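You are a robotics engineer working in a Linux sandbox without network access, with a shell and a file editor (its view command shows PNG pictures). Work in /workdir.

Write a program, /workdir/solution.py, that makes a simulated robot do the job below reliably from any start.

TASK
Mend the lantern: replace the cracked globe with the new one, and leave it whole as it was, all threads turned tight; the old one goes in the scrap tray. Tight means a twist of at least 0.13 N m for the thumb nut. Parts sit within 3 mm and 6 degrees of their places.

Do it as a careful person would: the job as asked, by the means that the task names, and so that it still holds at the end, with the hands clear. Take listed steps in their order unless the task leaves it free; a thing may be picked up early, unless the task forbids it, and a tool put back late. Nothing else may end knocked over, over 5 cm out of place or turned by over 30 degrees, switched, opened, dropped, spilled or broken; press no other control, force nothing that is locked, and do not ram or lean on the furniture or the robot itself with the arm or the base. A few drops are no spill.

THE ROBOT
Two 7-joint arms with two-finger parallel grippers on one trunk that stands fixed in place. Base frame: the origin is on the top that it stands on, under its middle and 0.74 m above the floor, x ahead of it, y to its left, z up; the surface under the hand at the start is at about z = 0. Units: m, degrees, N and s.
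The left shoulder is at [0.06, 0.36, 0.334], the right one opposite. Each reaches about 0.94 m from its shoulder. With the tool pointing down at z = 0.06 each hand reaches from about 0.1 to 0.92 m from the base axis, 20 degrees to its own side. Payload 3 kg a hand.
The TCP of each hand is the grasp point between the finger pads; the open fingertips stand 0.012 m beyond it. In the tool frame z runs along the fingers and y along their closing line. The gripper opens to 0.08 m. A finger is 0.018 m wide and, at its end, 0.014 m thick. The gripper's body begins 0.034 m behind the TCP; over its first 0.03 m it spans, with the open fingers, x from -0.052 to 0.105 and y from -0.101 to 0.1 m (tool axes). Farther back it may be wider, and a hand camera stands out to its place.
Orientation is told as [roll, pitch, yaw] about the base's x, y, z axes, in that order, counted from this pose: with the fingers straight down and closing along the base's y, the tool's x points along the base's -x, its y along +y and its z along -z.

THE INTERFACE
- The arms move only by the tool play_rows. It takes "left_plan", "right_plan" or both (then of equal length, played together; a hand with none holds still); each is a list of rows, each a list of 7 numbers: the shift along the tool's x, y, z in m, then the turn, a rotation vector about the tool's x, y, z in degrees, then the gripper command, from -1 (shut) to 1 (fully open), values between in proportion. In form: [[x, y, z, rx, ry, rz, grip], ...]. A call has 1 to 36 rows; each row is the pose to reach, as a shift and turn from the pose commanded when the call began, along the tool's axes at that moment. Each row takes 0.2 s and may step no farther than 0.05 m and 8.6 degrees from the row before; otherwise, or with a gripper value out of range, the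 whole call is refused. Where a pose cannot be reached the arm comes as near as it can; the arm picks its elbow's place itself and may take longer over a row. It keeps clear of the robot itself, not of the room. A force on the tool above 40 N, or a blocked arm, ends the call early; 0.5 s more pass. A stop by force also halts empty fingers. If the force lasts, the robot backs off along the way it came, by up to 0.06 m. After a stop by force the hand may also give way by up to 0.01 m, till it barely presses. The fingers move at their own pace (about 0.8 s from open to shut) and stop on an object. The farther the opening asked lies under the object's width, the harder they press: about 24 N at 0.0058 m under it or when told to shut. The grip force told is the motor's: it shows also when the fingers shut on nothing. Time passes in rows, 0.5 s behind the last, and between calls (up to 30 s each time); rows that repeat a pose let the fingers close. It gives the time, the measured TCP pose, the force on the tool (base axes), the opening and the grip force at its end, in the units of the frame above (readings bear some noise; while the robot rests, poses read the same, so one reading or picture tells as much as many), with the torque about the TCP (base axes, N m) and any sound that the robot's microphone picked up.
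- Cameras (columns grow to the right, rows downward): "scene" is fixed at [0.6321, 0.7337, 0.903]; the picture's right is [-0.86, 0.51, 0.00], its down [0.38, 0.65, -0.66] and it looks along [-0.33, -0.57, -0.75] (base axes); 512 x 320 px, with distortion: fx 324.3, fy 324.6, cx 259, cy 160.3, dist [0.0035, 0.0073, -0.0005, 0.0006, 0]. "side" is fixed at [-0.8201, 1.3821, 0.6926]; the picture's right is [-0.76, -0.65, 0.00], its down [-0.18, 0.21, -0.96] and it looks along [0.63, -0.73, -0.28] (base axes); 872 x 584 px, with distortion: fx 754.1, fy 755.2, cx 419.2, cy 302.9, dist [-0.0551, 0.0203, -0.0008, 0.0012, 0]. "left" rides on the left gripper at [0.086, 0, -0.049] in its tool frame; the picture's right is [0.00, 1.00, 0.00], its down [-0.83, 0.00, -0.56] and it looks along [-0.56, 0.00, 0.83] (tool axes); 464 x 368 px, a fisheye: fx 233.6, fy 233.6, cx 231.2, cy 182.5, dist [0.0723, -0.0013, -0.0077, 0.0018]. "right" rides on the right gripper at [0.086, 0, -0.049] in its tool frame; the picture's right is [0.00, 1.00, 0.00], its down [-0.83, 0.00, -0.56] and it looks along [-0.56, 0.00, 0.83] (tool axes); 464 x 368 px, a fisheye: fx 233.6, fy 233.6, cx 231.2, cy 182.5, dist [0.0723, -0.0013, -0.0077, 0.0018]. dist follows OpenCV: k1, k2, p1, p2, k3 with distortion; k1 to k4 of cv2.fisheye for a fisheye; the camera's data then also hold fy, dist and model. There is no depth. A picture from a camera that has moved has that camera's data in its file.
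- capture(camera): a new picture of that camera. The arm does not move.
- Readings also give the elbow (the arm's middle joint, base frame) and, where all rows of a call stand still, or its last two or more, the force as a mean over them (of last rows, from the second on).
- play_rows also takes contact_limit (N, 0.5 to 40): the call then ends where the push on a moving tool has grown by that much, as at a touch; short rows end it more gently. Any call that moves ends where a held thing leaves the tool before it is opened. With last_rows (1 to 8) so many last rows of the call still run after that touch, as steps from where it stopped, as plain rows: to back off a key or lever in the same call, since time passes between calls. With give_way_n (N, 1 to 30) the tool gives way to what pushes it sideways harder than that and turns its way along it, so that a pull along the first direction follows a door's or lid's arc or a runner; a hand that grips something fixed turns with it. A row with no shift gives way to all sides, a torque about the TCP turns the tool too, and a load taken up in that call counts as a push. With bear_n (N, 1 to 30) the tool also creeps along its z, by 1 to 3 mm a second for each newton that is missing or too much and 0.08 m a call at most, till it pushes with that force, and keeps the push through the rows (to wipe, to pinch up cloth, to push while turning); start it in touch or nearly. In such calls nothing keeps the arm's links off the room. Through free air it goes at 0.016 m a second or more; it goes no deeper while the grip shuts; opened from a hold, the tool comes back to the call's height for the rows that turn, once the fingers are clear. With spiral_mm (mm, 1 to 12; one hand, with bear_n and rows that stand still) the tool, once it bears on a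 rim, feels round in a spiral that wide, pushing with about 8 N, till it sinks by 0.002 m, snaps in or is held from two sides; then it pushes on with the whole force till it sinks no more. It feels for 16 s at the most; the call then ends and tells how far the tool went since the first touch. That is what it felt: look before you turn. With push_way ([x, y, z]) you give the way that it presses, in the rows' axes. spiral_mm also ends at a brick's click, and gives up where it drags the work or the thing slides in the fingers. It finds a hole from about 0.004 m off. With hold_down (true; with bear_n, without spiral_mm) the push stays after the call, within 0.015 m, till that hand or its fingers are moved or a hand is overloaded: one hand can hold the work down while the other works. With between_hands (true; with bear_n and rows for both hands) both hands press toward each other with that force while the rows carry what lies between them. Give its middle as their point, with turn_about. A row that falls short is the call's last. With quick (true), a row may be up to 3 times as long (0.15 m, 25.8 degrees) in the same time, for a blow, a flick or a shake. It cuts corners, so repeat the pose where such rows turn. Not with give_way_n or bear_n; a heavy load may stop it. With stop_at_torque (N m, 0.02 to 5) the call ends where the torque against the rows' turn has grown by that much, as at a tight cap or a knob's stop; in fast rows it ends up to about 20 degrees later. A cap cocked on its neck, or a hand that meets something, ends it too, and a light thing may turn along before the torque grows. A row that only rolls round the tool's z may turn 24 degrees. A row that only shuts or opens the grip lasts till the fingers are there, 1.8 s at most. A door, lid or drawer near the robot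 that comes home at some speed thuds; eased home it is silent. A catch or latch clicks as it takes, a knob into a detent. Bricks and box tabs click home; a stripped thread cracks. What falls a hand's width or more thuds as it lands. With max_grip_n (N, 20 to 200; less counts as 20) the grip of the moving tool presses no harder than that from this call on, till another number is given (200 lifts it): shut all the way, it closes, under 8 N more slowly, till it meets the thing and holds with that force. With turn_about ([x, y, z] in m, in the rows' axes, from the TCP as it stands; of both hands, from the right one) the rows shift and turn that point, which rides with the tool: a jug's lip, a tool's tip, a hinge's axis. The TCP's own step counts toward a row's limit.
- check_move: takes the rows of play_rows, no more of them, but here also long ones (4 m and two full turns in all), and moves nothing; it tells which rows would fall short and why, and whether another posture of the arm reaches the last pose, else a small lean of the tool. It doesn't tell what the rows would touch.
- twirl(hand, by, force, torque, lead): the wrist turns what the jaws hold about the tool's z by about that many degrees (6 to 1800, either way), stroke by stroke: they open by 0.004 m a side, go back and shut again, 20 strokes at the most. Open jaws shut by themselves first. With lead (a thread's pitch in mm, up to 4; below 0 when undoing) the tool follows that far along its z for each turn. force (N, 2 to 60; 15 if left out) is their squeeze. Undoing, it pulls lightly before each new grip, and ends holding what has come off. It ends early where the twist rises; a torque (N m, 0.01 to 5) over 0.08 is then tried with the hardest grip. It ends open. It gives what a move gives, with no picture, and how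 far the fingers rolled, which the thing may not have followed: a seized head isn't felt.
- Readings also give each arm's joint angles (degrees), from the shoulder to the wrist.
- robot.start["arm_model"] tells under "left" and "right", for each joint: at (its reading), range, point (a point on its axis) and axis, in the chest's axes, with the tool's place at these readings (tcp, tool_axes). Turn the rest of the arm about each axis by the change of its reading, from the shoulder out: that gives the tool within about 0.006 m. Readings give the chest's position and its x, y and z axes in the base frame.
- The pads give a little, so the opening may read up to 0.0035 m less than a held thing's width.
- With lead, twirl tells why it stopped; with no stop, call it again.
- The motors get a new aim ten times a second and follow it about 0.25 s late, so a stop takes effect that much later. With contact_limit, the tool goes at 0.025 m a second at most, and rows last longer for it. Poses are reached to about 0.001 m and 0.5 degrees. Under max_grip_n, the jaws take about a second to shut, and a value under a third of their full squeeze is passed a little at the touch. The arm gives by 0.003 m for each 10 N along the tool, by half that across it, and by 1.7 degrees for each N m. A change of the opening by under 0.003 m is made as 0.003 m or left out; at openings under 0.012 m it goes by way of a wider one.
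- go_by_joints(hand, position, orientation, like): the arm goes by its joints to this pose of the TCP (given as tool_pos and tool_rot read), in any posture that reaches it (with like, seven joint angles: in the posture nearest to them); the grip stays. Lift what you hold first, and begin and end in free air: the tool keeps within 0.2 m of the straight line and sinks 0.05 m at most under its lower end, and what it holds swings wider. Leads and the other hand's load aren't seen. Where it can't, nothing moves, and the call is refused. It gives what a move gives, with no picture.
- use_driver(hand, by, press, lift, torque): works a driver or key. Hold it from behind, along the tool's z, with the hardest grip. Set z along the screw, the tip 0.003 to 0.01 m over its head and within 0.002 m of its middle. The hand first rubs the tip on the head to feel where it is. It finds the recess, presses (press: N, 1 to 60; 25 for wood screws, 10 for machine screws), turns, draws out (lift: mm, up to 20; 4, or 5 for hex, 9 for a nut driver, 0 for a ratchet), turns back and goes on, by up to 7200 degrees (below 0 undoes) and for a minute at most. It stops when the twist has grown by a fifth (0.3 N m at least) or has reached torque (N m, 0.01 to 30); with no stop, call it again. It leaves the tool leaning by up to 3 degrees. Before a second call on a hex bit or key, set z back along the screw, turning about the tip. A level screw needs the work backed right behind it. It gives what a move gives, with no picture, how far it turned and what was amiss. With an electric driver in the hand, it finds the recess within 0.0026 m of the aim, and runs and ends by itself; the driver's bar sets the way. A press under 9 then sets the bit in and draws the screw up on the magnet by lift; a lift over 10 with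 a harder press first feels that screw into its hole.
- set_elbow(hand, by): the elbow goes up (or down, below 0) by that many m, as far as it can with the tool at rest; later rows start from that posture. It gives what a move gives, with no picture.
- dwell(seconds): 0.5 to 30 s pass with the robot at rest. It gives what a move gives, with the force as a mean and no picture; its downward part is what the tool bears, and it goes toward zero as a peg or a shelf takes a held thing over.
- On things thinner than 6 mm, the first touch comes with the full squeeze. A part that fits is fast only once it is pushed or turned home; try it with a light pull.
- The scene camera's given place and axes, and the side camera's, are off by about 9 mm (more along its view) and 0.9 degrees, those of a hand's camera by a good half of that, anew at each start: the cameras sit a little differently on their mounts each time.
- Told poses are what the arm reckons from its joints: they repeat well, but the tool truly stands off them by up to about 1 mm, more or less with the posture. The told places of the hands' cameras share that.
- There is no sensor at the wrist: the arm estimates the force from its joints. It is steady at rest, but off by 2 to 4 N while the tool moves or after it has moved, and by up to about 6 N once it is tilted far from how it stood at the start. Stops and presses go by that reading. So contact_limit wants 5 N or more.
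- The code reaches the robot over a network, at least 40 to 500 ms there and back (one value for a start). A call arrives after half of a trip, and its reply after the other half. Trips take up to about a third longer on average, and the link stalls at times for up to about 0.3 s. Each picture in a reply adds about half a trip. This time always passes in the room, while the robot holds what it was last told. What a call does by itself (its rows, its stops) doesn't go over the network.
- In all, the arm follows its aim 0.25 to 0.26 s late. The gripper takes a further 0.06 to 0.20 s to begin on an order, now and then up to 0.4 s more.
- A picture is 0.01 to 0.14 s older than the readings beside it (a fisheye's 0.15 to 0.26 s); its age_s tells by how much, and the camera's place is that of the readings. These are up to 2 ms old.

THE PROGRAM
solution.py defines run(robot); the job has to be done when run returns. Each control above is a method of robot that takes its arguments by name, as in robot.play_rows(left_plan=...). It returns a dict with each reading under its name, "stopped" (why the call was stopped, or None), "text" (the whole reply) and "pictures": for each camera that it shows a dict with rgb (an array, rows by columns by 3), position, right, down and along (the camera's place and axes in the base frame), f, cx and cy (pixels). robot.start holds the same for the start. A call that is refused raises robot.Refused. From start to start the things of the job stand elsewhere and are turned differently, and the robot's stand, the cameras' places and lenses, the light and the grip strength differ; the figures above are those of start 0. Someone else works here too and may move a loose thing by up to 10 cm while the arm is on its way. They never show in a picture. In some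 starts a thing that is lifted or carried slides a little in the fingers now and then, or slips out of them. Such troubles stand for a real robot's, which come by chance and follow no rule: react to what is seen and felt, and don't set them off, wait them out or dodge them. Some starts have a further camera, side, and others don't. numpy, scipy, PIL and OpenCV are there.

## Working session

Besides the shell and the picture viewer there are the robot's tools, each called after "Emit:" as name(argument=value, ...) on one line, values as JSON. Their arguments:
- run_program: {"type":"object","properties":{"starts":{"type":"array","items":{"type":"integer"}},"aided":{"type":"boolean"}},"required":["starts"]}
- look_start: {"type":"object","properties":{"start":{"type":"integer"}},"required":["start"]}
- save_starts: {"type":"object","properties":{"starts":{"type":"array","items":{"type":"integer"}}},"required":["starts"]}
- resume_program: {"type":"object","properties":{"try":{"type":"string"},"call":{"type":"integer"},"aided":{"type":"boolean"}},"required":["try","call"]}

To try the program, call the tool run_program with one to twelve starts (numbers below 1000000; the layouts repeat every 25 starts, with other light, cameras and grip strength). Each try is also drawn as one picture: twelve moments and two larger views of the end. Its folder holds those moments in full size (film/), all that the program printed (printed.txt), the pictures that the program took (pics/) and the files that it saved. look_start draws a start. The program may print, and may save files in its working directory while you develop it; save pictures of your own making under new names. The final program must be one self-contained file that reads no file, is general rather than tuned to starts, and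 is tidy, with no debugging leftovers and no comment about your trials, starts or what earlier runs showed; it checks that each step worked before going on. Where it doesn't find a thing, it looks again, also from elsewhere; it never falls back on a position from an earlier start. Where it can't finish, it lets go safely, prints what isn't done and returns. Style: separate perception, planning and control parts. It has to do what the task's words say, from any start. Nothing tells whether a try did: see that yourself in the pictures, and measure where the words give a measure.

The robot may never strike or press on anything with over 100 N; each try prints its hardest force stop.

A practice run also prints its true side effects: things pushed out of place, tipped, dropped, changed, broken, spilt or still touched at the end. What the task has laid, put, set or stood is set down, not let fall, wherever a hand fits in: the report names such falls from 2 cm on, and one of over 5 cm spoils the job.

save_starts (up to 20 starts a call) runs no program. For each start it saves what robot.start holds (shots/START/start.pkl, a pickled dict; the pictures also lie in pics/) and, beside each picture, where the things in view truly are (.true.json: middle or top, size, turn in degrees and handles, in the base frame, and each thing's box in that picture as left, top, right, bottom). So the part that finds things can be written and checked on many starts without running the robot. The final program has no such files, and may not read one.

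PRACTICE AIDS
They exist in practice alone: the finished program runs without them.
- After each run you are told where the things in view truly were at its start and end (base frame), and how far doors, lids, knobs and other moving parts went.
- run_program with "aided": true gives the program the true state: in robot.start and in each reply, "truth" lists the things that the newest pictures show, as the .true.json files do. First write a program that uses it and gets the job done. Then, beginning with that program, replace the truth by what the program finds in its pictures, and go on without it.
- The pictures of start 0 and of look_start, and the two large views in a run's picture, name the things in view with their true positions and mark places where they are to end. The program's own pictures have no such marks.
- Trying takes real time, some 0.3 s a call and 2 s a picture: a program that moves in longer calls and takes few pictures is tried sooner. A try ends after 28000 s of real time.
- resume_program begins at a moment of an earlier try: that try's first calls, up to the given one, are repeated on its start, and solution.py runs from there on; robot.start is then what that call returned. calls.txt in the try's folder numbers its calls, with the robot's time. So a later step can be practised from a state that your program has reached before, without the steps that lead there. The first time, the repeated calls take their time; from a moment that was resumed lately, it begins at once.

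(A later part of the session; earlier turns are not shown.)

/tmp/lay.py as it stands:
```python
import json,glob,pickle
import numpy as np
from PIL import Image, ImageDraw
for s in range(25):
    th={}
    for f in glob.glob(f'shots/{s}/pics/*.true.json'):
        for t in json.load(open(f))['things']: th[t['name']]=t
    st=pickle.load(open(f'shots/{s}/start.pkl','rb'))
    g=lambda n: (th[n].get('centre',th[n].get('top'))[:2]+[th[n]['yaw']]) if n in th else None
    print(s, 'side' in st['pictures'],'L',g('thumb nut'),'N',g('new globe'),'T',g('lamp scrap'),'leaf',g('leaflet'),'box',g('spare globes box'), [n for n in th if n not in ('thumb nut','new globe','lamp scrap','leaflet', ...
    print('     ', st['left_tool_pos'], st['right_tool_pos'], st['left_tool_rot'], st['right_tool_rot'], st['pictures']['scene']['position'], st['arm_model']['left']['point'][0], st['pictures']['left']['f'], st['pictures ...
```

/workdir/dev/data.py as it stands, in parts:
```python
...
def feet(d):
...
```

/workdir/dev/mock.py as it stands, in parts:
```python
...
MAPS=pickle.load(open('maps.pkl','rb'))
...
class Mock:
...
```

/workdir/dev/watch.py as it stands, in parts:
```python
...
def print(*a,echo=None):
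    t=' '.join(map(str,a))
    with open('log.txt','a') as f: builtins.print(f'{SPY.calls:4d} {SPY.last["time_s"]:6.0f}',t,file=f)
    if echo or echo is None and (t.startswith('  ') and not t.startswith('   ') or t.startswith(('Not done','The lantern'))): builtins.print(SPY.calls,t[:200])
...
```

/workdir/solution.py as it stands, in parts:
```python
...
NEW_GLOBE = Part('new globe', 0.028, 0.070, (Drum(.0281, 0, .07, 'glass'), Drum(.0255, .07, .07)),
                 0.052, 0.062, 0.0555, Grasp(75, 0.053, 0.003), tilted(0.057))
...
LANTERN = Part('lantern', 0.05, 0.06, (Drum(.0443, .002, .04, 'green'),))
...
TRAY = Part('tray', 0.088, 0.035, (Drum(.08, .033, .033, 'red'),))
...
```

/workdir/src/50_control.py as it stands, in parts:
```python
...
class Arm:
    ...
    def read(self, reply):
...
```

```bash
cd /workdir; cat dev/mock.py; cat dev/watch.py; cat dev/g2.py; cat dev/e14.py; cat dev/data.py; cat dev/t_held.py
```

```text
# kinematic mock of the robot with a true-state Sight; python3 mock.py seed noise starts...
import glob,sys,json,pickle,traceback,builtins
exec(''.join(open(f).read() for f in sorted(glob.glob('/workdir/src/*.py'))))
exec(open('lay.py').read().split('def true_heights')[0])
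MAPS=pickle.load(open('maps.pkl','rb'))
import types; clock=time.time; time=types.SimpleNamespace(sleep=lambda s:0)
def true_map(T):
    P=map_points(); H=np.zeros(MAP_SHAPE)
    for n in('leaflet','spare globes box','lamp cells box'):
        t=T[n]; a=np.radians(t['yaw']); d=P[...,:2]-t['centre'][:2]; u=d@[np.cos(a),np.sin(a)]; v=d@[-np.sin(a),np.cos(a)]
        m=(abs(u)<t['size'][0]/2+.005)&(abs(v)<t['size'][1]/2+.005); h=np.full(MAP_SHAPE,.12)
        if n=='leaflet': h=np.clip((v+.11)*3,0.04,.28)
        H[m]=np.maximum(H[m],np.ceil(h[m]/.02)*.02)
    top=(P[...,0]<.7)&(P[...,0]>-.12)&(P[...,1]<.7)&(P[...,1]>-.45); H[~top]=np.maximum(H[~top],.06); return H,top
class Mock:
    class Refused(Exception): pass
    def __init__(s,n,rng,noise):
        s.T=T=layout(n); s.rng=rng; s.noise=noise; s.map=MAPS.get(n) or true_map(T); st=pickle.load(open(f'/workdir/shots/{n}/start.pkl','rb'))
        s.q={h:np.array(st[h+'_joint angles']) for h in HANDS}; s.op={h:.08 for h in HANDS}; s.cmd={h:tool_pose(h,s.q[h]) for h in HANDS}
        L=np.r_[T['thumb nut']['centre'][:2],0]; s.feet={p:L+p.seat*UP for p in WHOLE}; s.feet[NEW_GLOBE]=np.r_[T['new globe']['centre'][:2],0]
        t=T.get('scrap tray'); s.feet[TRAY]=np.r_[(t['centre'] if t else T['lamp scrap']['top'])[:2],0]
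        s.held={}; s.undone=-25; s.tz=0; s.t=0; s.start=s.reply(); s.moved=s.slipped=False; s.calls=0
    def reply(s,stop=None):
        r={'stopped':stop,'text':''}
        for h in HANDS:
            p,A=tool_pose(h,s.q[h]); r.update({h+'_tool_pos':p,h+'_tool_rot':Rotation.from_matrix(A@FINGERS_DOWN).as_euler('xyz',degrees=True),h+'_joint angles':s.q[h].copy(),h+'_contact_force':[0,0,0],h+'_torque':[0,0,s.tz],h+'_opening':s.op[h]})
        return r
    def capture(s,camera): return {'pictures':{camera:{'hand':camera}}}
    def go_by_joints(s,hand,position,orientation,like): s.q[hand]=np.array(like); s.cmd[hand]=tool_pose(hand,s.q[hand]); s.t+=2; return s.reply()
    def floor(s,p,f):
        near=lambda q:q not in s.held and np.hypot(*(f-s.feet[q])[:2])<.004
        if near(LANTERN): return p.seat+(p is NUT)*LEAD*np.clip(s.undone,0,THREAD)
        if p is REFLECTOR and near(OLD_GLOBE): return .063
        return TRAY_FLOOR*(np.hypot(*(f-s.feet[TRAY])[:2])<.04)
    def play_rows(s,left_plan=None,right_plan=None,contact_limit=None,**k):
        h='left' if left_plan else 'right'; o,A=s.cmd[h]; s.t+=.6; last=np.zeros(7); assert 0<len(left_plan or right_plan)<37
        for r in np.array(left_plan or right_plan):
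            s.t+=.2; p=o+A@r[:3]; B=A@Rotation.from_rotvec(r[3:6],degrees=True).as_matrix(); B0=s.cmd[h][1]
            d=Rotation.from_matrix(B0.T@B).as_rotvec(degrees=True); assert np.linalg.norm(p-s.cmd[h][0])<.0501 and (np.linalg.norm(d)<8.6 or abs(d[2])<24 and np.linalg.norm(d[:2])<.01 and np.linalg.norm(p-s.cmd[h][0])<1e-5),(r,d)
            want=(r[6]+1)*.04; stop=None
            if s.held and want>.01:
                q=next(iter(s.held)); dz=s.floor(q,s.feet[q])-s.feet[q][2]
                if dz<-.003: print('   [drop]',q.name,dz)
                for x in s.held: s.feet[x]=s.feet[x]+dz*UP
                s.held={}; s.tz=0
            if not s.held:
                s.op[h]=want
                for q,f in s.feet.items():
                    if want<.01 and q.fit and np.hypot(*(p-f)[:2])<.006 and any(abs(p[2]-f[2]-g.height)<.002 for g in (q.fit,)+q.loose) and not(q is OLD_GLOBE and np.hypot(*(s.feet[GUARD]-f)[:2])<.01):
                        s.held={x:s.feet[x]-p for x in [q]+[REFLECTOR]*bool(q is OLD_GLOBE and np.hypot(*(s.feet[REFLECTOR]-f)[:2])<.01)}; s.op[h]=q.width; s.z0=f[2]; break
            if s.held:
                q=next(iter(s.held)); f=p+s.held[q]; fl=s.floor(q,f)
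                if q is NUT and fl>.1 and f[2]<.185: s.undone=min(THREAD,s.undone-d[2]); s.tz=.012*min(max(-s.undone,0),20)*np.sign(d[2]) if abs(d[2])>.1 else s.tz
                if f[2]<fl-1e-4 and contact_limit: p=p+(fl-f[2])*UP; stop='touch'
                for x,e in s.held.items(): s.feet[x]=p+e
                if s.noise and not s.slipped and f[2]>s.z0+.03 and s.rng.random()<.01:
                    s.slipped=True; print('   [slip]',q.name)
                    for x,e in s.held.items(): s.feet[x]=p+e+(fl-f[2])*UP
                    s.held={}; s.op[h]=0; stop='the held thing left the tool'
            j,miss,_=solve_ik(h,s.q[h][None],p[None],B[None],6); s.q[h]=j[0]; s.cmd[h]=(p,B)
            if miss[0]>.003: print('   [short]',miss)
            if stop: return s.reply(stop)
        return s.reply()
class Dummy:
    def without(s,p): return s
def patch(M):
    global table_top,clutter_heights,Sight,covered
    covered=lambda v,a:np.array(list(M.feet.values()))*LEVEL
    table_top=lambda v:M.map[1]; clutter_heights=lambda v,t,f:M.map[0]
    class S:
        def __init__(s,p): pass
        def view(s,h,p,o=0): return Dummy()
        def search(s,v,st,a,o): p=next(iter(st)); return (M.feet[p]-st[p])*LEVEL
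        def find(s,v,st,sh,o=(),g=0):
            p=min(st,key=lambda p:st[p][2])
            if M.noise and not M.moved and not M.held and M.rng.random()<(.002 if NUT in st and LANTERN in st else .06):
                W=World(*M.map).changed(M.feet); here=W.things_at(M.feet[p]); big=max(here,key=lambda p:p.radius)
                for _ in range(50):
                    d=M.rng.uniform(.04,.1)*level(M.rng.uniform(0,360)); f=M.feet[p]+d
                    if W.distance(f[None]*LEVEL+.03*UP)[0]>big.radius+.01 and all(np.hypot(*(f-g)[:2])>big.radius+q.radius+.02 for q,g in W.others(here)):
                        for q in here: M.feet[q]=M.feet[q]+d
                        M.moved=True; print('   [moved]',p.name,f.round(2)); break
            d=(M.feet[p]-st[p])*LEVEL; return d if abs(d).max()<.13 else None
        def shows(s,v,st,p): return np.linalg.norm(M.feet[p]-st[p])<.005
        def find_fallen(s,v,p,pl,le,g): return [(1,np.r_[M.feet[p],0,0])] if len(pl) and np.linalg.norm(pl-M.feet[p],axis=1).min()<.01 else []
        def raised(s,v,st): return M.undone<THREAD
        def hold(s,v,st): p=next(iter(st)); return M.feet[p]-st[p],0.
    Sight=S
if __name__=='__main__':
    seed,noise=int(sys.argv[1]),int(sys.argv[2])
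    for n in map(int,sys.argv[3:]):
        log=[]; print=lambda *a:log.append(' '.join(map(str,a))); M=Mock(n,np.random.default_rng(seed*100+n),noise); patch(M); t=clock()
        job=Job(M); job.handler.random=np.random.default_rng(seed); mp=Handler.take
        def take(part,plan): log.append(f'   {plan.hand} tilt {plan.grasp.tilt} hd {plan.heading} goal {plan.goal.round(2)} merit {plan.merit:.1f}'); mp(job.handler,part,plan)
        def carry(way): log.append(f'   merit high {way["high"]} turn {way["turn"]} effort {way["effort"]:.1f}'); Handler.carry(job.handler,way)
        job.handler.carry=carry
        job.handler.take=take
        try: job.run()
        except Exception: log.append('  CRASH '+traceback.format_exc()[-900:])
        open(f'/workdir/pics/mock_{seed}_{n}.txt','w').write('\n'.join(log))
        builtins.print(n,f'cpu {clock()-t:.0f} t {M.t:.0f} nut {M.undone:.0f} spots {len(job.spots or ())} takes {sum(" tilt " in l for l in log)} high {sum("high True" in l for l in log)}',log[-1][:40],[l.strip() for l in log if l.startswith('  ') and 'merit' not in l][:7],flush=True)
# dev harness: the real program, with a log that compares its estimates with the truth (when aided)
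import pickle,builtins,traceback
SPY=None
def print(*a,echo=None):
    t=' '.join(map(str,a))
    with open('log.txt','a') as f: builtins.print(f'{SPY.calls:4d} {SPY.last["time_s"]:6.0f}',t,file=f)
    if echo or echo is None and (t.startswith('  ') and not t.startswith('   ') or t.startswith(('Not done','The lantern'))): builtins.print(SPY.calls,t[:200])
NAMES={'thumb nut':'thumb nut','hood':'lantern hood','guard':'wire guard','reflector':'lantern reflector','new globe':'new globe','cracked globe':'cracked globe','lantern':'lantern base','rod':'lantern base','tray':'scrap tray'}
class Spy:
    def __init__(s,robot):
        s.r=robot; s.Refused=robot.Refused; s.start=s.last=robot.start; s.truth={}; s.seen=set(); s.n=s.calls=0; s.job=None; s.file=''; s.note(robot.start)
    def note(s,rep):
        t=rep.get('truth')
        if t:
            t=t['things'] if isinstance(t,dict) else t; s.seen={x['name'] for x in t}
            for x in t: s.truth[x['name']]=x
    def __getattr__(s,name):
        def f(**kw):
            s.calls+=1; rep=getattr(s.r,name)(**kw); s.note(rep)
            if rep.get('stopped'): print('      [stop]',name,rep['stopped'][:110])
            if rep.get('heard'): print('      [heard]',rep['heard'])
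            if name=='capture':
                c=kw['camera']; s.n+=1; fs=[x.name for x in traceback.extract_stack()]; H=s.job.handler
                tag=next((t for t,k in(('survey','look_round'),('seek','seek'),('held','right_load'),('preview','preview'),('lift','lift'),('stroke','wind_up'),('left','leave'),('look','approach')) if k in fs),'x')
                s.file=f'p{s.n:03d}_{c[0]}_{tag}'; pic=rep['pictures'][c]; cv2.imwrite(s.file+'.png',pic['rgb'][:,:,::-1])
                meta=dict(feet={k.name:v for k,v in H.world.feet.items()},part=H.load and H.load.part.name,load=H.load and {k.name:v+H.load.foot() for k,v in H.load.stack.items()})
                pickle.dump(dict(pic={k:v for k,v in pic.items() if k!='rgb'},truth=dict(s.truth),seen=s.seen,hand=c,meta=meta,read={k:v for k,v in s.last.items() if k not in('pictures','truth','text','arm_model')}),open(s.file+'.pkl','wb'))
                for p,g in H.world.feet.items():
                    f=true_foot(p); t=s.truth.get(NAMES[p.name],{})
                    if f is not None and NAMES[p.name] in s.seen and p is not ROD and (np.linalg.norm(f-g)>(.012 if p is TRAY else .007) or t.get('tilt',0)>2): print('      [truth]',s.file,p.name,'off',mm(f-g),'tilt',t.get('tilt'))
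            else: s.last=rep
            return rep
        return f
def mm(v): return (np.asarray(v)*1e3).round(1).tolist()
def true_foot(part):
    t=SPY.truth.get(NAMES[part.name])
    if t is None: return None
    c=np.array(t['centre'],float)
    if part is TRAY: return c*LEVEL
    if part in(LANTERN,ROD):
        a=np.radians(t['yaw']); return np.array([c[0]-.003*np.cos(a),c[1]-.003*np.sin(a),0])
    return c-part.height/2*UP
def wrap(cls,name,after,before=None):
    old=getattr(cls,name)
    def new(s,*a,**k):
        b=before and before(s,*a,**k); r=old(s,*a,**k); after(s,r,b,*a,**k); return r
    setattr(cls,name,new)
def yaws():
    T=SPY.truth
    return f"base {T['lantern base']['yaw']} nut {T['thumb nut']['yaw']} rel {(T['thumb nut']['yaw']-T['lantern base']['yaw'])%360} z {T['thumb nut']['centre'][2]}" if 'thumb nut' in T and 'lantern base' in T else ''
_find=Sight.find
def find(views,stack,shifts,others=(),grain='fine'):
    r=_find(views,stack,shifts,others,grain); p=min(stack,key=lambda p:stack[p][2]); f=true_foot(p); top=max(stack,key=lambda q:stack[q][2]+q.height*(q is not ROD))
    print('      find',SPY.file,p.name,len(stack),*(['NONE'] if r is None else ['shift',mm(r),'q',match(views,stack,r[None],grain)[0].round(2),'top',match(views,stack,r[None],grain,top)[0].round(2),'err',f is not None and mm((stack[p]+r-f)[:2])])); return r
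Sight.find=staticmethod(find)
_hold=Sight.hold
def hold(view,stack):
    r=_hold(view,stack); p=next(iter(stack)); f=true_foot(p)
    print('      hold',SPY.file,p.name,mm(r[0]),'lean',round(r[1],1),'true',f is not None and (mm(f-stack[p]),SPY.truth[NAMES[p.name]]['tilt'])); return r
Sight.hold=staticmethod(hold)
wrap(Handler,'approach',lambda *a:0,lambda s,part,plan:print('    ',plan.hand,'tilt',plan.grasp.tilt,'hd',plan.heading,'goal',plan.goal is not None and plan.goal.round(2),'merit',round(plan.merit,1)))
wrap(Handler,'lower',lambda s,r,b,point,beneath:print('      down',mm(s.load.arm.point-point),'force',s.load.arm.force))
wrap(Thread,'stroke',lambda s,r,b,turn,pressed=False:print('      stroke',round(turn),'undone',round(s.undone),'twist',round(r,2),'before:',yaws()))
wrap(Thread,'undo',lambda s,r,b:print('    undone',round(s.undone),yaws()))
wrap(Thread,'tighten',lambda s,r,b:print('    tight',round(s.undone),'from',b,'to',yaws(),echo=bool(SPY.truth)),lambda s:yaws())
wrap(Job,'look_over',lambda s,r,b:print('    spots',{p.name:f[:2].round(2).tolist() for p,f in s.spots.items()}))
def run(robot):
    global SPY
    SPY=Spy(robot); SPY.job=Job(SPY)
    try: SPY.job.run()
    except Exception: print('CRASH',traceback.format_exc()[-900:],echo=True)
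from pv import *
import re,collections
D=pickle.load(open('../runs/031_start0/guard.pkl','rb')); B=arm_balls('left',REST)[0][0]; res=collections.defaultdict(list)
for d in D:
    m=re.search(r'\(row (\d+): ([^;]*); short by ([\d.]+)',d['text']); k=int(m[1])-1 if m else 35; why=m[2] if m else 'none'
    q=d['q'][None]; Q=[]
    for p,A in d['P'][:k+1]: q=solve_ik('right',q,p[None],A[None],4)[0]; Q.append(q[0])
    a=arm_balls('right',np.array(Q[-2:]))[0]
    G=np.linalg.norm(a[:,:,None]-B,axis=3)-BALL_RADIUS[:,None]-BALL_RADIUS; T=(trunk_distance(a)-BALL_RADIUS)[:,4:]
    S=np.linalg.norm(a[:,23:,None]-a[:,None,:9],axis=3)-BALL_RADIUS[23:,None]-BALL_RADIUS[:9]
    i,j=np.unravel_index(G[-1].argmin(),G[-1].shape); u,v=np.unravel_index(S[-1].argmin(),S[-1].shape); f=lambda x:(x*1e3).round().astype(int).tolist()
    res[why].append((f'{f(G.min((1,2)))}@{i}/{j}' if 'other' in why else f'T{f(T.min(1))}@{T[-1].argmin()+4}' if 'trunk' in why or 'body' in why or 'stand' in why else f'o{f(G[-1].min())} T{f(T[-1].min())}@{T[-1].argmin()+4} S{f(S[-1].min())}@{u+23}/{v} j{joint_room(q)[0]:.0f}'))
for w,l in res.items(): print(w,len(l),' '.join(l[:70]),'\n')
print('----')
for d in D:
    m=re.search(r'\(row (\d+): ([^;]*); short by ([\d.]+)',d['text']); k=int(m[1])-1 if m else 35; why=m[2] if m else 'none'
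    if 'body' not in why: continue
    q=d['q'][None]; Q=[]
    for p,A in d['P'][:k+1]: q=solve_ik('right',q,p[None],A[None],4)[0]; Q.append(q[0])
    a=arm_balls('right',np.array(Q[-2:]))[0]; T=(trunk_distance(a)-BALL_RADIUS); T[:,:4]=1; i=T[-1].argmin()
    S=np.linalg.norm(a[:,23:,None]-a[:,None,:9],axis=3)-BALL_RADIUS[23:,None]-BALL_RADIUS[:9]; u,v=np.unravel_index(S[-1].argmin(),S[-1].shape)
    if T[-1].min()>.02: print((T.min(1)*1e3).round(),i,a[-1,i].round(2),'self',(S.min((1,2))*1e3).round(),u+23,v,'tcp',d['P'][k][0].round(2),'j',joint_room(q).round(),m[3])
import pickle
def run(robot):
    H=Handler(robot); rng=np.random.default_rng(1); out=[]
    for arm in H.arms.values(): arm.move(np.append(arm.point[:2],.48))
    arm=H.arms['right']; H.rest(H.arms['left'])
    for place in ((.35,.15,.42),(.35,-.1,.42)):
      for hd,tilt in ((0,0),(90,0),(180,0),(270,0),(130,75),(180,75),(230,75)):
        ways=H.planner().postures('right',[np.array(place)],[hd],tilt,200)
        for k in rng.permutation(len(ways))[:2]:
            try: H.travel(arm,ways['joints'][k])
            except Trouble as t: continue
            for _ in range(8):
                z=rng.uniform(.1,.27); goal=np.array([[.06,.36,z],[.06,.36,z],[0,0,z],[.06,-.36,z]][rng.integers(4) if place[1]<0 else rng.integers(3)]); turn=rng.uniform(-45,45)
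                mid=np.r_[np.array(place[:2])+rng.uniform(-.07,.07,2),z]; goal=mid+(goal-mid)*.8
                a=arm.aim; P=arm.line(mid,turn,.05); arm.aim=P[-1]; n=36-len(P); P+=arm.line(goal,0,np.linalg.norm(goal-mid)/(n-.5)); arm.aim=a
                rows=[[*(a[1].T@(p-a[0])),*Rotation.from_matrix(a[1].T@A).as_rotvec(degrees=True),1] for p,A in P]
                out.append(dict(q=arm.joints,P=P,text=robot.check_move(right_plan=np.round(rows,6).tolist())['text']))
    pickle.dump(out,open('guard.pkl','wb')); print(len(out),out[0]['text'][:500])
from pv import *
def runs(pat='02[3567]_*'): return sorted(glob.glob('/workdir/runs/'+pat))
MC=pickle.load(open('mounts2.pkl','rb')) if os.path.exists('mounts2.pkl') else {}
def mount(run,h):
    if (run,h) not in MC:
        ps=[load(f)['pic'] for f in sorted(glob.glob(f'{run}/p*_{h}_survey.pkl'))[:4]]
        MC[run,h]=find_mount(ps) if ps else None; pickle.dump(MC,open('mounts2.pkl','wb'))
    return MC[run,h]
def feet(d):
    o={}
    for p,n in NAMES.items():
        t=d['truth'].get(n)
        if t is None and p is TRAY and 'lamp scrap' in d['truth']: t=dict(centre=d['truth']['lamp scrap']['top'])
        if t is None or t.get('tilt',0)>0: continue
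        if p is TRAY: o[p]=np.array(t['centre'][:2]+[0.])
        else: o[p]=tfoot(dict(d,seen={n}),n)
    return o
def stacks(d):
    F=feet(d); out=[]
    for p in F:
        s={q:f for q,f in F.items() if np.hypot(*(f-F[p])[:2])<.02}
        if next(iter(s)) is p and any(NAMES[q] in d['seen'] for q in s): out.append(s)
    return out
def table_hue(run,h):
    key=(run,h,'t')
    if key not in MC:
        g=np.moveaxis(np.mgrid[.15:.45:.01,-.35:.35:.01,0:1],0,-1).reshape(-1,3); T=[]
        for f in glob.glob(f'{run}/p*_{h}_survey.pkl'):
            d=load(f); v=View(d['pic'],mount(run,h),d['opening']); U=v.pixels(g); T.append(sample(v.hue,U)[sample(v.clear,U)>.99])
        T=np.concatenate(T); t=np.median(T,0)
        for _ in range(5): t=T[np.linalg.norm(T-t,axis=1)<.1].mean(0)
        MC[key]=t; pickle.dump(MC,open('mounts2.pkl','wb'))
    return MC[key]
def view(d):
    run=os.path.dirname(d['file']); h=d['hand'][0]; v=View(d['pic'],mount(run,h),d['opening']); v.sort_colours(table_hue(run,h)); return v
def pics(tags,pat='02[3567]_*'):
    for run in runs(pat):
        for f in sorted(glob.glob(f'{run}/p*.pkl')):
            if f[:-4].split('_')[-1] in tags: yield load(f)
def label(s): return '+'.join(p.name.replace('thumb ','').replace(' globe','')[:4] for p in s if p is not ROD)
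from data import *
PARTS={p.name:p for p in NAMES}
def cases(tags=('held',),pat='02[3567]_*'):
    for d in pics(tags,pat):
        nm=d['meta'].get('part') if 'meta' in d else None
        if nm is None: continue
        p=PARTS[nm]; v=view(d); A=v.tool_axes; hd=np.degrees(np.arctan2(A[0,1],-A[1,1])); tilt=np.degrees(np.arctan2(A[2,0],-A[2,2]))
        g=min((p.fit,)+p.loose,key=lambda g:abs(g.tilt-tilt)); foot=v.tcp-grasp_point(0,hd,g); s={p:foot}
        t=d['truth'][NAMES[p]]; tr=d['truth'].get(NAMES[REFLECTOR])
        if p is OLD_GLOBE and g.tilt>60 and np.linalg.norm(np.subtract(tr['centre'],t['centre']))<.06: s[REFLECTOR]=foot+.063*UP
        e=np.array(t['centre'])-p.height/2*UP-foot
        yield d,v,p,s,hd,np.array([e@level(hd),e@level(hd+90),e[2]]),t['tilt']
def fit(v,s,hd,prior=np.array([.002,.002,.008,.12]),w=.01):
    B=np.zeros((4,6)); B[0,:3],B[1,:3],B[2,2],B[3,3:]=level(hd),level(hd+90),1,level(hd+90)
    sc=lambda X,g: match([v],s,X@B,g)-w*np.square(X/prior).sum(1)
    G=np.stack(np.meshgrid([-.003,0,.003],[0.],np.arange(-.014,.005,.002),np.radians([-12,-6,0,6,12])),-1).reshape(-1,4)
    b=G[sc(G,'coarse').argmax()]
    b=climb(lambda X:sc(X,'fine'),b,[.0012,.001,.0015,.04],10,120)
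    return b,b@B,match([v],s,(b@B)[None],'fine')[0]
if __name__=='__main__':
    R={}
    for d,v,p,s,hd,e,tl in cases():
        t=time.time(); b,m,q=fit(v,s,hd); t=time.time()-t
        c=s[p]+p.height/2*UP; c2=v.tcp+Rotation.from_rotvec(m[3:]).apply(c+m[:3]-v.tcp)-c
        est=np.array([c2@level(hd),c2@level(hd+90),c2[2]])
        R.setdefault(label(s)+str(round(np.degrees(np.arctan2(v.tool_axes[2,0],-v.tool_axes[2,2]))/25)*25),[]).append((*((est-e)*1e3),np.degrees(b[3]),q,tl,np.linalg.norm(e)*1e3))
        if tl or np.linalg.norm(e)>.0025: print(d['file'][14:-4],label(s),'true',(e*1e3).round(1),tl,'est',(est*1e3).round(1),np.degrees(b[3]).round(1),round(q,2),round(t,2))
    for k,r in R.items():
        r=np.array(r); r=r[r[:,5]==0]; print(f'{k:14s}',len(r),'mean',r[:,:4].mean(0).round(1),'sd',r[:,:4].std(0).round(1),'max',abs(r[:,:4]).max(0).round(1),'q',np.percentile(r[:,4],[0,10,50]).round(2))
```

```bash
cd /workdir; cat old/src_ctx4/20_kinematics.py | sed -n 1,45p; ls runs | tail -50; cat dev/lay.py dev/lay2.py
```

```text
# ---------------------------------------------------------------- kinematics

# The left arm is the mirror image of the right one, so one chain serves for both.
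MIRROR = {'left': np.array([1., -1., 1.]), 'right': np.array([1., 1., 1.])}
ARM_FOOT = np.array([0.06, -0.36, 0.])
LINKS = ((0, 0.334, 0), (0, 0, -1), (0, 0.316, 1), (0.0825, 0, 1),
         (-0.0825, 0.384, -1), (0, 0, 1), (0.088, 0, 1), (0, 0.207, 0))   # length, offset, twist
JOINT_SIGN = np.array([1., 1., 1., -1., 1., -1., 1.])
JOINT_ZERO = np.array([0., 0., 0., 0., 0., 180., 45.])
JOINT_MIN = np.array([-164., -99., -164., 6., -164., -33., -209.])
JOINT_MAX = np.array([164., 99., 164., 174., 164., 179., 119.])
REST = np.array([-90., -10., 0., 110., 0., 85., 0.])
FINGERS_DOWN = np.diag([-1., 1., -1.])

# Balls that cover the arm: link, place in the link's frame, radius. Link 7 is the tool.
BALLS = np.array(
    [(0, 0, 0, -0.17, .065), (0, 0, 0, -0.11, .062), (0, 0, -0.03, -0.04, .06), (0, 0, -0.075, 0, .062),
     (1, 0, 0, 0.075, .062), (1, 0, 0, 0.02, .06), (1, 0, -0.06, 0.03, .06), (1, 0, -0.12, 0, .06),
     (1, 0, -0.17, 0, .06), (2, 0, 0, -0.11, .06), (2, 0, 0, -0.06, .06), (2, 0.04, 0.03, -0.02, .055),
     (2, 0.0825, 0.06, 0, .058), (2, 0.0825, 0.02, 0, .056), (3, 0, 0, 0.06, .058), (3, 0, 0, 0.02, .056),
     (3, -0.04, 0.03, 0.03, .055), (3, -0.0825, 0.06, 0, .058), (3, -0.0825, 0.11, 0, .058),
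     (4, 0, 0, -0.23, .058), (4, 0, 0.03, -0.19, .05), (4, 0, 0.06, -0.15, .042), (4, 0, 0.08, -0.10, .038),
     (4, 0, 0.085, -0.055, .042), (4, 0, 0.082, 0, .054), (4, 0, 0.03, 0, .052), (5, 0, 0, 0.003, .054),
     (5, 0.045, 0, 0, .047), (5, 0.088, 0.042, 0, .05), (5, 0.088, -0.01, 0, .05),
     (6, 0, 0, 0.075, .05), (6, 0.045, 0.045, 0.085, .03), (6, 0.06, 0.06, 0.085, .022)]
    + [(7, 0, y, z, .034) for y in (-0.071, -0.036, 0, 0.036, 0.071) for z in (-0.064, -0.09)]
    + [(7, 0.086, 0, -0.056, .024), (7, 0.05, 0, -0.08, .018), (7, -0.036, 0, -0.062, .024)]
    + [(7, 0, y, z, r) for s in (-1, 1) for y, z, r in ((s * 0.047, 0.002, .013), (s * 0.062, -0.02, .016))])
BALL_LINK = BALLS[:, 0].astype(int)
BALL_RADIUS = BALLS[:, 4]
# The trunk as rounded blocks: back, front, middle (of |y|), half width, rounding, top.
TRUNK = ((-0.005, -0.005, 0, 0, 0.053, 0.08), (-0.095, 0.06, 0, 0.026, 0.008, 0.102),
         (-0.07, 0.06, 0.36, 0.075, 0.02, 0.025), (-0.025, 0.06, 0.36, 0, 0.08, 0.04),
         (-0.02, 0.06, 0.36, 0, 0.068, 0.10), (0.05, 0.06, 0.36, 0, 0.06, 0.2))


def level(heading):
    """The level unit vector with this heading."""
    a = np.radians(heading)
    return np.stack([np.cos(a), np.sin(a), np.zeros_like(a)], -1)


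def wrapped(angle):
    return (angle + 180) % 360 - 180

016_start0
017_start0
018_start0
019_start0
020_start1
020_start18
020_start22
020_start8
021_start0
022_start0
022_start2
023_start0
023_start2
023_start3
024_start2
024_start3
024_start4
024_start5
024_start6
024_start9
025_start10
025_start4
025_start5
025_start6
025_start7
025_start9
026_start4
027_start1
027_start10
027_start11
027_start12
027_start13
027_start14
027_start15
027_start5
027_start6
027_start7
027_start8
027_start9
028_start0
028_start10
028_start11
028_start12
028_start14
028_start2
028_start5
028_start7
029_start5
030_start5
031_start0
import json,glob,pickle
def layout(s):
    T={}
    for f in glob.glob(f'/workdir/shots/{s}/pics/*.true.json'):
        for t in json.load(open(f))['things']: T[t['name']]=t
    if s==0: T['leaflet']={'centre':[0.454,0.418,0.133],'yaw':-81,'size':[0.42,0.193,0.265]}
    if 'spare globes box' not in T:
        c={7:[0.65,-0.35],11:[0.65,-0.4],15:[0.55,-0.05]}[s]; T['spare globes box']={'centre':c+[.045],'yaw':-89,'size':[.2,.13,.09]}
    if 'lamp cells box' not in T:
        c=T['spare globes box']['centre']; T['lamp cells box']={'centre':[c[0],c[1]-.24,.035],'yaw':-92,'size':[.15,.08,.07]}
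    return T
def true_heights(T):
    P=map_points(); H=np.zeros(MAP_SHAPE)
    for n in('leaflet','spare globes box','lamp cells box'):
        t=T[n]; a=np.radians(t['yaw']); d=P-t['centre'][:2]
        u=d@[np.cos(a),np.sin(a)]; v=d@[-np.sin(a),np.cos(a)]
        m=(abs(u)<t['size'][0]/2+.005)&(abs(v)<t['size'][1]/2+.005); H[m]=np.maximum(H[m],np.ceil(t['size'][2]/.02)*.02)
    H[(P[...,0]>0.72)|(abs(P[...,1])>0.8)|(P[...,0]<-0.22)]=0.28
    return H
def true_heights(T):
    P=map_points(); H=np.zeros(MAP_SHAPE)
    for n in('leaflet','spare globes box','lamp cells box'):
        t=T[n]; a=np.radians(t['yaw']); d=P-t['centre'][:2]
        u=d@[np.cos(a),np.sin(a)]; v=d@[-np.sin(a),np.cos(a)]
        m=(abs(u)<t['size'][0]/2+.005)&(abs(v)<t['size'][1]/2+.005); h=np.full(MAP_SHAPE,t['size'][2])
        if n=='leaflet': h=np.clip((v+.11)*2.2,0.02,.265)
        H[m]=np.maximum(H[m],np.ceil(h[m]/.02)*.02)
    H[(P[...,0]>0.72)|(abs(P[...,1])>0.8)|(P[...,0]<-0.22)]=0.28
    return H
```

```bash
cd /workdir/dev; cat pv.py; cat > f1.py <<'E'
import sys; sys.argv=['x']
exec(open('mock.py').read().split("if __name__")[0])
for n in range(25):
    M=Mock(n,np.random.default_rng(0),0); L=M.feet[LANTERN]
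    print(n,L[:2].round(3),'foot dist',min(np.hypot(L[0]-.06,abs(L[1])-.36),9).round(3),'pole',np.hypot(*L[:2]).round(3),'new',M.feet[NEW_GLOBE][:2].round(2),'tray',M.feet[TRAY][:2].round(2), n in MAPS)
E
OMP_NUM_THREADS=1 python3 f1.py; python3 g2.py | tail -40
```

```text
# offline access to the real perception
import glob,pickle,os,sys,time
exec(''.join(open(f).read() for f in sorted(glob.glob('/workdir/src/[0-4]*.py'))))
from vis0 import load,sheet,crop,foot as tfoot
NAMES={NUT:'thumb nut',HOOD:'lantern hood',GUARD:'wire guard',REFLECTOR:'lantern reflector',NEW_GLOBE:'new globe',OLD_GLOBE:'cracked globe',LANTERN:'lantern base',ROD:'lantern base',TRAY:'scrap tray'}
0 [ 0.189 -0.037] foot dist 0.348 pole 0.193 new [0.22 0.12] tray [ 0.34 -0.26] True
1 [0.217 0.093] foot dist 0.31 pole 0.236 new [ 0.1  -0.01] tray [ 0.31 -0.24] True
2 [ 0.341 -0.223] foot dist 0.313 pole 0.407 new [ 0.13 -0.17] tray [ 0.31 -0.46] True
3 [0.189 0.166] foot dist 0.233 pole 0.252 new [0.18 0.04] tray [ 0.14 -0.16] True
4 [ 0.152 -0.017] foot dist 0.355 pole 0.153 new [0.16 0.14] tray [ 0.16 -0.19] True
5 [0.286 0.319] foot dist 0.23 pole 0.428 new [0.22 0.13] tray [ 0.19 -0.16] True
6 [0.259 0.142] foot dist 0.295 pole 0.295 new [0.08 0.2 ] tray [ 0.19 -0.16] True
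7 [ 0.16  -0.227] foot dist 0.166 pole 0.278 new [ 0.28 -0.26] tray [ 0.28 -0.45] True
8 [0.022 0.21 ] foot dist 0.155 pole 0.211 new [0.18 0.24] tray [0.18 0.03] True
9 [0.077 0.15 ] foot dist 0.211 pole 0.169 new [0.19 0.01] tray [ 0.18 -0.2 ] True
10 [0.181 0.099] foot dist 0.288 pole 0.206 new [ 0.13 -0.08] tray [ 0.22 -0.26] True
11 [ 0.324 -0.244] foot dist 0.288 pole 0.406 new [ 0.18 -0.15] tray [ 0.25 -0.45] True
12 [0.108 0.139] foot dist 0.226 pole 0.176 new [ 0.17 -0.  ] tray [ 0.16 -0.16] True
13 [0.126 0.087] foot dist 0.281 pole 0.153 new [0.21 0.2 ] tray [ 0.17 -0.11] True
14 [0.125 0.146] foot dist 0.224 pole 0.192 new [ 0.14 -0.03] tray [ 0.26 -0.24] True
15 [0.048 0.188] foot dist 0.172 pole 0.194 new [0.22 0.07] tray [ 0.13 -0.18] True
16 [ 0.131 -0.122] foot dist 0.248 pole 0.179 new [ 0.36 -0.35] tray [ 0.14 -0.55] False
17 [0.189 0.094] foot dist 0.296 pole 0.211 new [0.22 0.23] tray [ 0.16 -0.06] False
18 [0.17  0.199] foot dist 0.195 pole 0.262 new [0.03 0.1 ] tray [ 0.14 -0.06] False
19 [0.096 0.194] foot dist 0.17 pole 0.216 new [0.2  0.21] tray [ 0.11 -0.14] False
20 [ 0.302 -0.279] foot dist 0.255 pole 0.411 new [ 0.12 -0.15] tray [ 0.14 -0.54] False
21 [ 0.109 -0.186] foot dist 0.181 pole 0.216 new [ 0.24 -0.38] tray [ 0.26 -0.56] False
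22 [0.239 0.215] foot dist 0.23 pole 0.321 new [0.08 0.23] tray [ 0.17 -0.08] False
23 [ 0.15 -0.11] foot dist 0.266 pole 0.186 new [0.29 0.06] tray [ 0.3  -0.31] False
24 [0.259 0.197] foot dist 0.257 pole 0.325 new [0.1  0.22] tray [0.17 0.01] False
the arm would meet the other arm 58 [13, 3]@33/4 [20, 12]@32/4 [15, 8]@34/4 [10, 2]@32/4 [9, 0]@29/4 [17, 9]@31/4 [20, 12]@34/4 [23, 14]@34/4 [21, 15]@31/4 [22, 14]@34/4 [15, 7]@30/4 [17, 9]@30/4 [17, 8]@34/4 [3, -3]@43/4 [19, 9]@29/4 [17, 7]@42/4 [9, -2]@42/4 [15, 8]@29/4 [6, -3]@43/1 [18, 8]@30/4 [21, 9]@42/4 [-10, -13]@24/6 [16, 8]@42/4 [10, 1]@42/4 [-21, -22]@24/4 [9, 0]@41/1 [21, 12]@41/4 [2, -3]@24/6 [12, 6]@42/4 [17, 9]@29/4 [17, 7]@29/4 [17, 9]@29/4 [18, 9]@29/4 [17, 10]@29/4 [13, 6]@30/4 [18, 7]@28/4 [12, 3]@43/4 [5, -2]@48/0 [2, -9]@32/4 [19, 6]@32/4 [24, 11]@32/6 [206, 210]@30/4 [219, 222]@29/4 [142, 148]@32/4 [13, -3]@43/1 [144, 148]@32/4 [11, -2]@43/1 [8, -8]@41/1 [29, 21]@43/4 [20, 7]@42/4 [3, -11]@41/1 [4, -10]@41/1 [11, -4]@28/6 [-15, -8]@23/4 [11, -1]@49/1 [5, -3]@28/4 [-10, -21]@24/4 [-16, -25]@24/4 

none 61 o195 T33@45 S89@23/4 j16 o156 T-10@48 S86@23/4 j18 o161 T26@45 S117@23/4 j20 o183 T20@24 S183@26/4 j8 o152 T19@24 S191@26/4 j10 o187 T23@24 S134@26/4 j14 o172 T30@24 S177@26/4 j11 o167 T22@24 S169@26/4 j11 o177 T14@33 S162@23/4 j21 o168 T8@33 S146@23/4 j20 o173 T6@46 S93@23/4 j16 o191 T5@33 S70@23/4 j18 o168 T33@33 S77@23/4 j25 o177 T-25@24 S161@26/4 j13 o155 T-21@24 S132@26/4 j17 o190 T14@43 S139@23/4 j18 o182 T24@24 S156@23/4 j21 o197 T-37@24 S152@26/4 j20 o201 T-43@24 S135@26/4 j18 o203 T-25@24 S120@26/4 j17 o233 T28@46 S25@26/4 j0 o220 T45@46 S70@26/4 j8 o203 T2@18 S119@26/4 j18 o516 T102@4 S386@23/8 j0 o190 T-42@17 S154@32/4 j20 o225 T38@46 S61@26/4 j7 o182 T69@46 S157@34/4 j27 o215 T47@46 S102@26/4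 j13 o166 T83@46 S187@33/4 j36 o217 T51@33 S96@23/4 j16 o210 T46@45 S115@23/4 j14 o215 T39@45 S85@23/4 j13 o224 T43@45 S102@23/3 j11 o222 T9@33 S14@23/3 j4 o215 T-1@33 S10@23/3 j6 o229 T-33@24 S121@26/4 j15 o214 T-27@24 S134@26/4 j17 o229 T-32@24 S101@26/4 j12 o217 T-4@43 S143@26/3 j10 o213 T14@43 S149@26/3 j12 o234 T-10@43 S126@23/4 j0 o232 T-2@41 S155@23/4 j11 o226 T26@41 S162@26/3 j14 o229 T22@41 S129@26/3 j10 o35 T-3@17 S269@26/3 j25 o259 T61@46 S75@26/3 j3 o40 T-32@19 S222@28/3 j3 o270 T7@46 S106@26/3 j13 o241 T50@45 S155@26/4 j18 o37 T50@48 S313@26/4 j14 o225 T82@46 S147@32/4 j18 o22 T81@46 S322@26/4 j15 o245 T-8@17 S87@26/3 j12 o180 T20@48 S216@33/3 j0 o44 T4@41 S190@46/4 j24 o200 T42@48 S147@33/4 j29 o187 T48@48 S150@33/4 j34 o391 T62@45 S-20@43/3 j10 o372 T50@48 S-21@43/3 j10 o144 T-11@48 S217@33/0 j44 o78 T24@49 S239@46/0 j48 

the arm would meet the robot's body 56 T[5, -4]@33 T[5, -5]@33 T[9, -2]@33 T[9, -1]@33 T[-57, -48]@21 T[7, -2]@41 T[12, 2]@41 T[-26, -27]@12 T[-69, -74]@18 T[-53, -59]@17 T[-34, -34]@12 T[-68, -70]@19 T[-23, -25]@17 T[-57, -61]@17 T[-32, -37]@17 T[12, 1]@48 T[102, 102]@4 T[89, 78]@41 T[-47, -52]@18 T[-16, -17]@22 T[-38, -46]@23 T[102, 102]@4 T[-15, -24]@18 T[-35, -37]@18 T[1, -8]@33 T[102, 102]@4 T[102, 102]@4 T[102, 102]@4 T[102, 102]@4 T[9, -8]@41 T[102, 102]@4 T[-28, -34]@20 T[-73, -72]@18 T[15, 9]@20 T[-62, -56]@19 T[24, 24]@20 T[17, 4]@48 T[-17, -21]@17 T[18, 5]@48 T[40, 37]@33 T[21, 9]@48 T[17, 6]@33 T[14, 2]@46 T[-18, -18]@12 T[-21, -23]@12 T[18, 4]@49 T[-46, -43]@17 T[11, -3]@41 T[55, 48]@45 T[40, 35]@46 T[19, 9]@46 T[57, 51]@45 T[-9, -9]@48 T[13, 5]@46 T[11, -1]@48 T[21, 7]@49 

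joint 7 at its end (1 is at the shoulder) 1 o175 T102@4 S315@23/8 j0 

joint 5 at its end (1 is at the shoulder) 1 o48 T-46@19 S204@28/4 j0 

the arm is stretched 4 o211 T102@4 S304@46/8 j5 o235 T102@4 S352@46/8 j27 o195 T102@4 S359@47/8 j23 o-20 T0@41 S350@46/8 j20 

joint 4 at its end (1 is at the shoulder) 5 o395 T102@4 S-34@23/3 j0 o442 T101@41 S-48@23/3 j0 o331 T60@20 S24@26/4 j0 o475 T102@4 S55@33/3 j0 o441 T102@4 S64@25/3 j0 

joint 2, 4 at its end (1 is at the shoulder) 5 o400 T102@4 S11@23/3 j0 o436 T102@4 S13@23/3 j0 o367 T102@4 S80@26/4 j0 o430 T102@4 S42@33/3 j0 o480 T102@4 S39@23/3 j0 

joint 2, 7 at its end (1 is at the shoulder) 1 o394 T102@4 S100@23/3 j0 

joint 1, 2, 4 at its end (1 is at the shoulder) 1 o344 T68@20 S37@43/3 j0 

joint 1, 2 at its end (1 is at the shoulder) 5 o326 T55@20 S38@42/3 j0 o106 T102@4 S256@26/3 j0 o223 T102@4 S292@47/3 j0 o106 T102@4 S253@26/3 j0 o232 T102@4 S333@33/3 j0 

joint 1, 4 at its end (1 is at the shoulder) 2 o351 T78@18 S15@42/3 j0 o522 T53@33 S32@33/1 j0 

----
[102. 102.] 4 [ 0.13 -0.38  0.33] self [15. 10.] 41 4 tcp [ 0.23 -0.23  0.26] j [0.] 0.005
[89. 78.] 41 [ 0.21 -0.22  0.17] self [-21. -29.] 23 4 tcp [ 0.25 -0.16  0.11] j [1.] 0.01
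[102. 102.] 4 [ 0.06 -0.29  0.33] self [6. 2.] 33 4 tcp [ 0.21 -0.21  0.27] j [0.] 0.003
[102. 102.] 4 [-0.01 -0.35  0.33] self [7. 9.] 23 3 tcp [ 0.23 -0.2   0.22] j [0.] 0.012
[102. 102.] 4 [-0.01 -0.37  0.33] self [-36. -45.] 23 3 tcp [ 0.26 -0.18  0.11] j [1.] 0.013
[102. 102.] 4 [-0.01 -0.38  0.33] self [-31. -39.] 23 3 tcp [ 0.24 -0.15  0.12] j [3.] 0.007
[102. 102.] 4 [ 0.04 -0.29  0.33] self [52. 46.] 43 4 tcp [ 0.22 -0.23  0.27] j [0.] 0.004
[102. 102.] 4 [-0.01 -0.33  0.33] self [76. 68.] 43 3 tcp [ 0.21 -0.19  0.23] j [0.] 0.008
[24. 24.] 20 [-0.01 -0.08  0.43] self [102. 100.] 26 3 tcp [ 0.24 -0.07  0.15] j [0.] 0.006
[40. 37.] 33 [ 0.18 -0.34  0.24] self [14. 10.] 33 2 tcp [ 0.18 -0.25  0.22] j [8.] 0.01
[55. 48.] 45 [ 0.19 -0.32  0.22] self [ -6. -15.] 46 1 tcp [ 0.13 -0.31  0.24] j [5.] 0.009
[40. 35.] 46 [ 0.17 -0.32  0.21] self [12.  3.] 43 3 tcp [ 0.15 -0.28  0.21] j [16.] 0.006
[57. 51.] 45 [ 0.13 -0.24  0.23] self [-39. -48.] 43 4 tcp [ 0.13 -0.31  0.25] j [13.] 0.01
```

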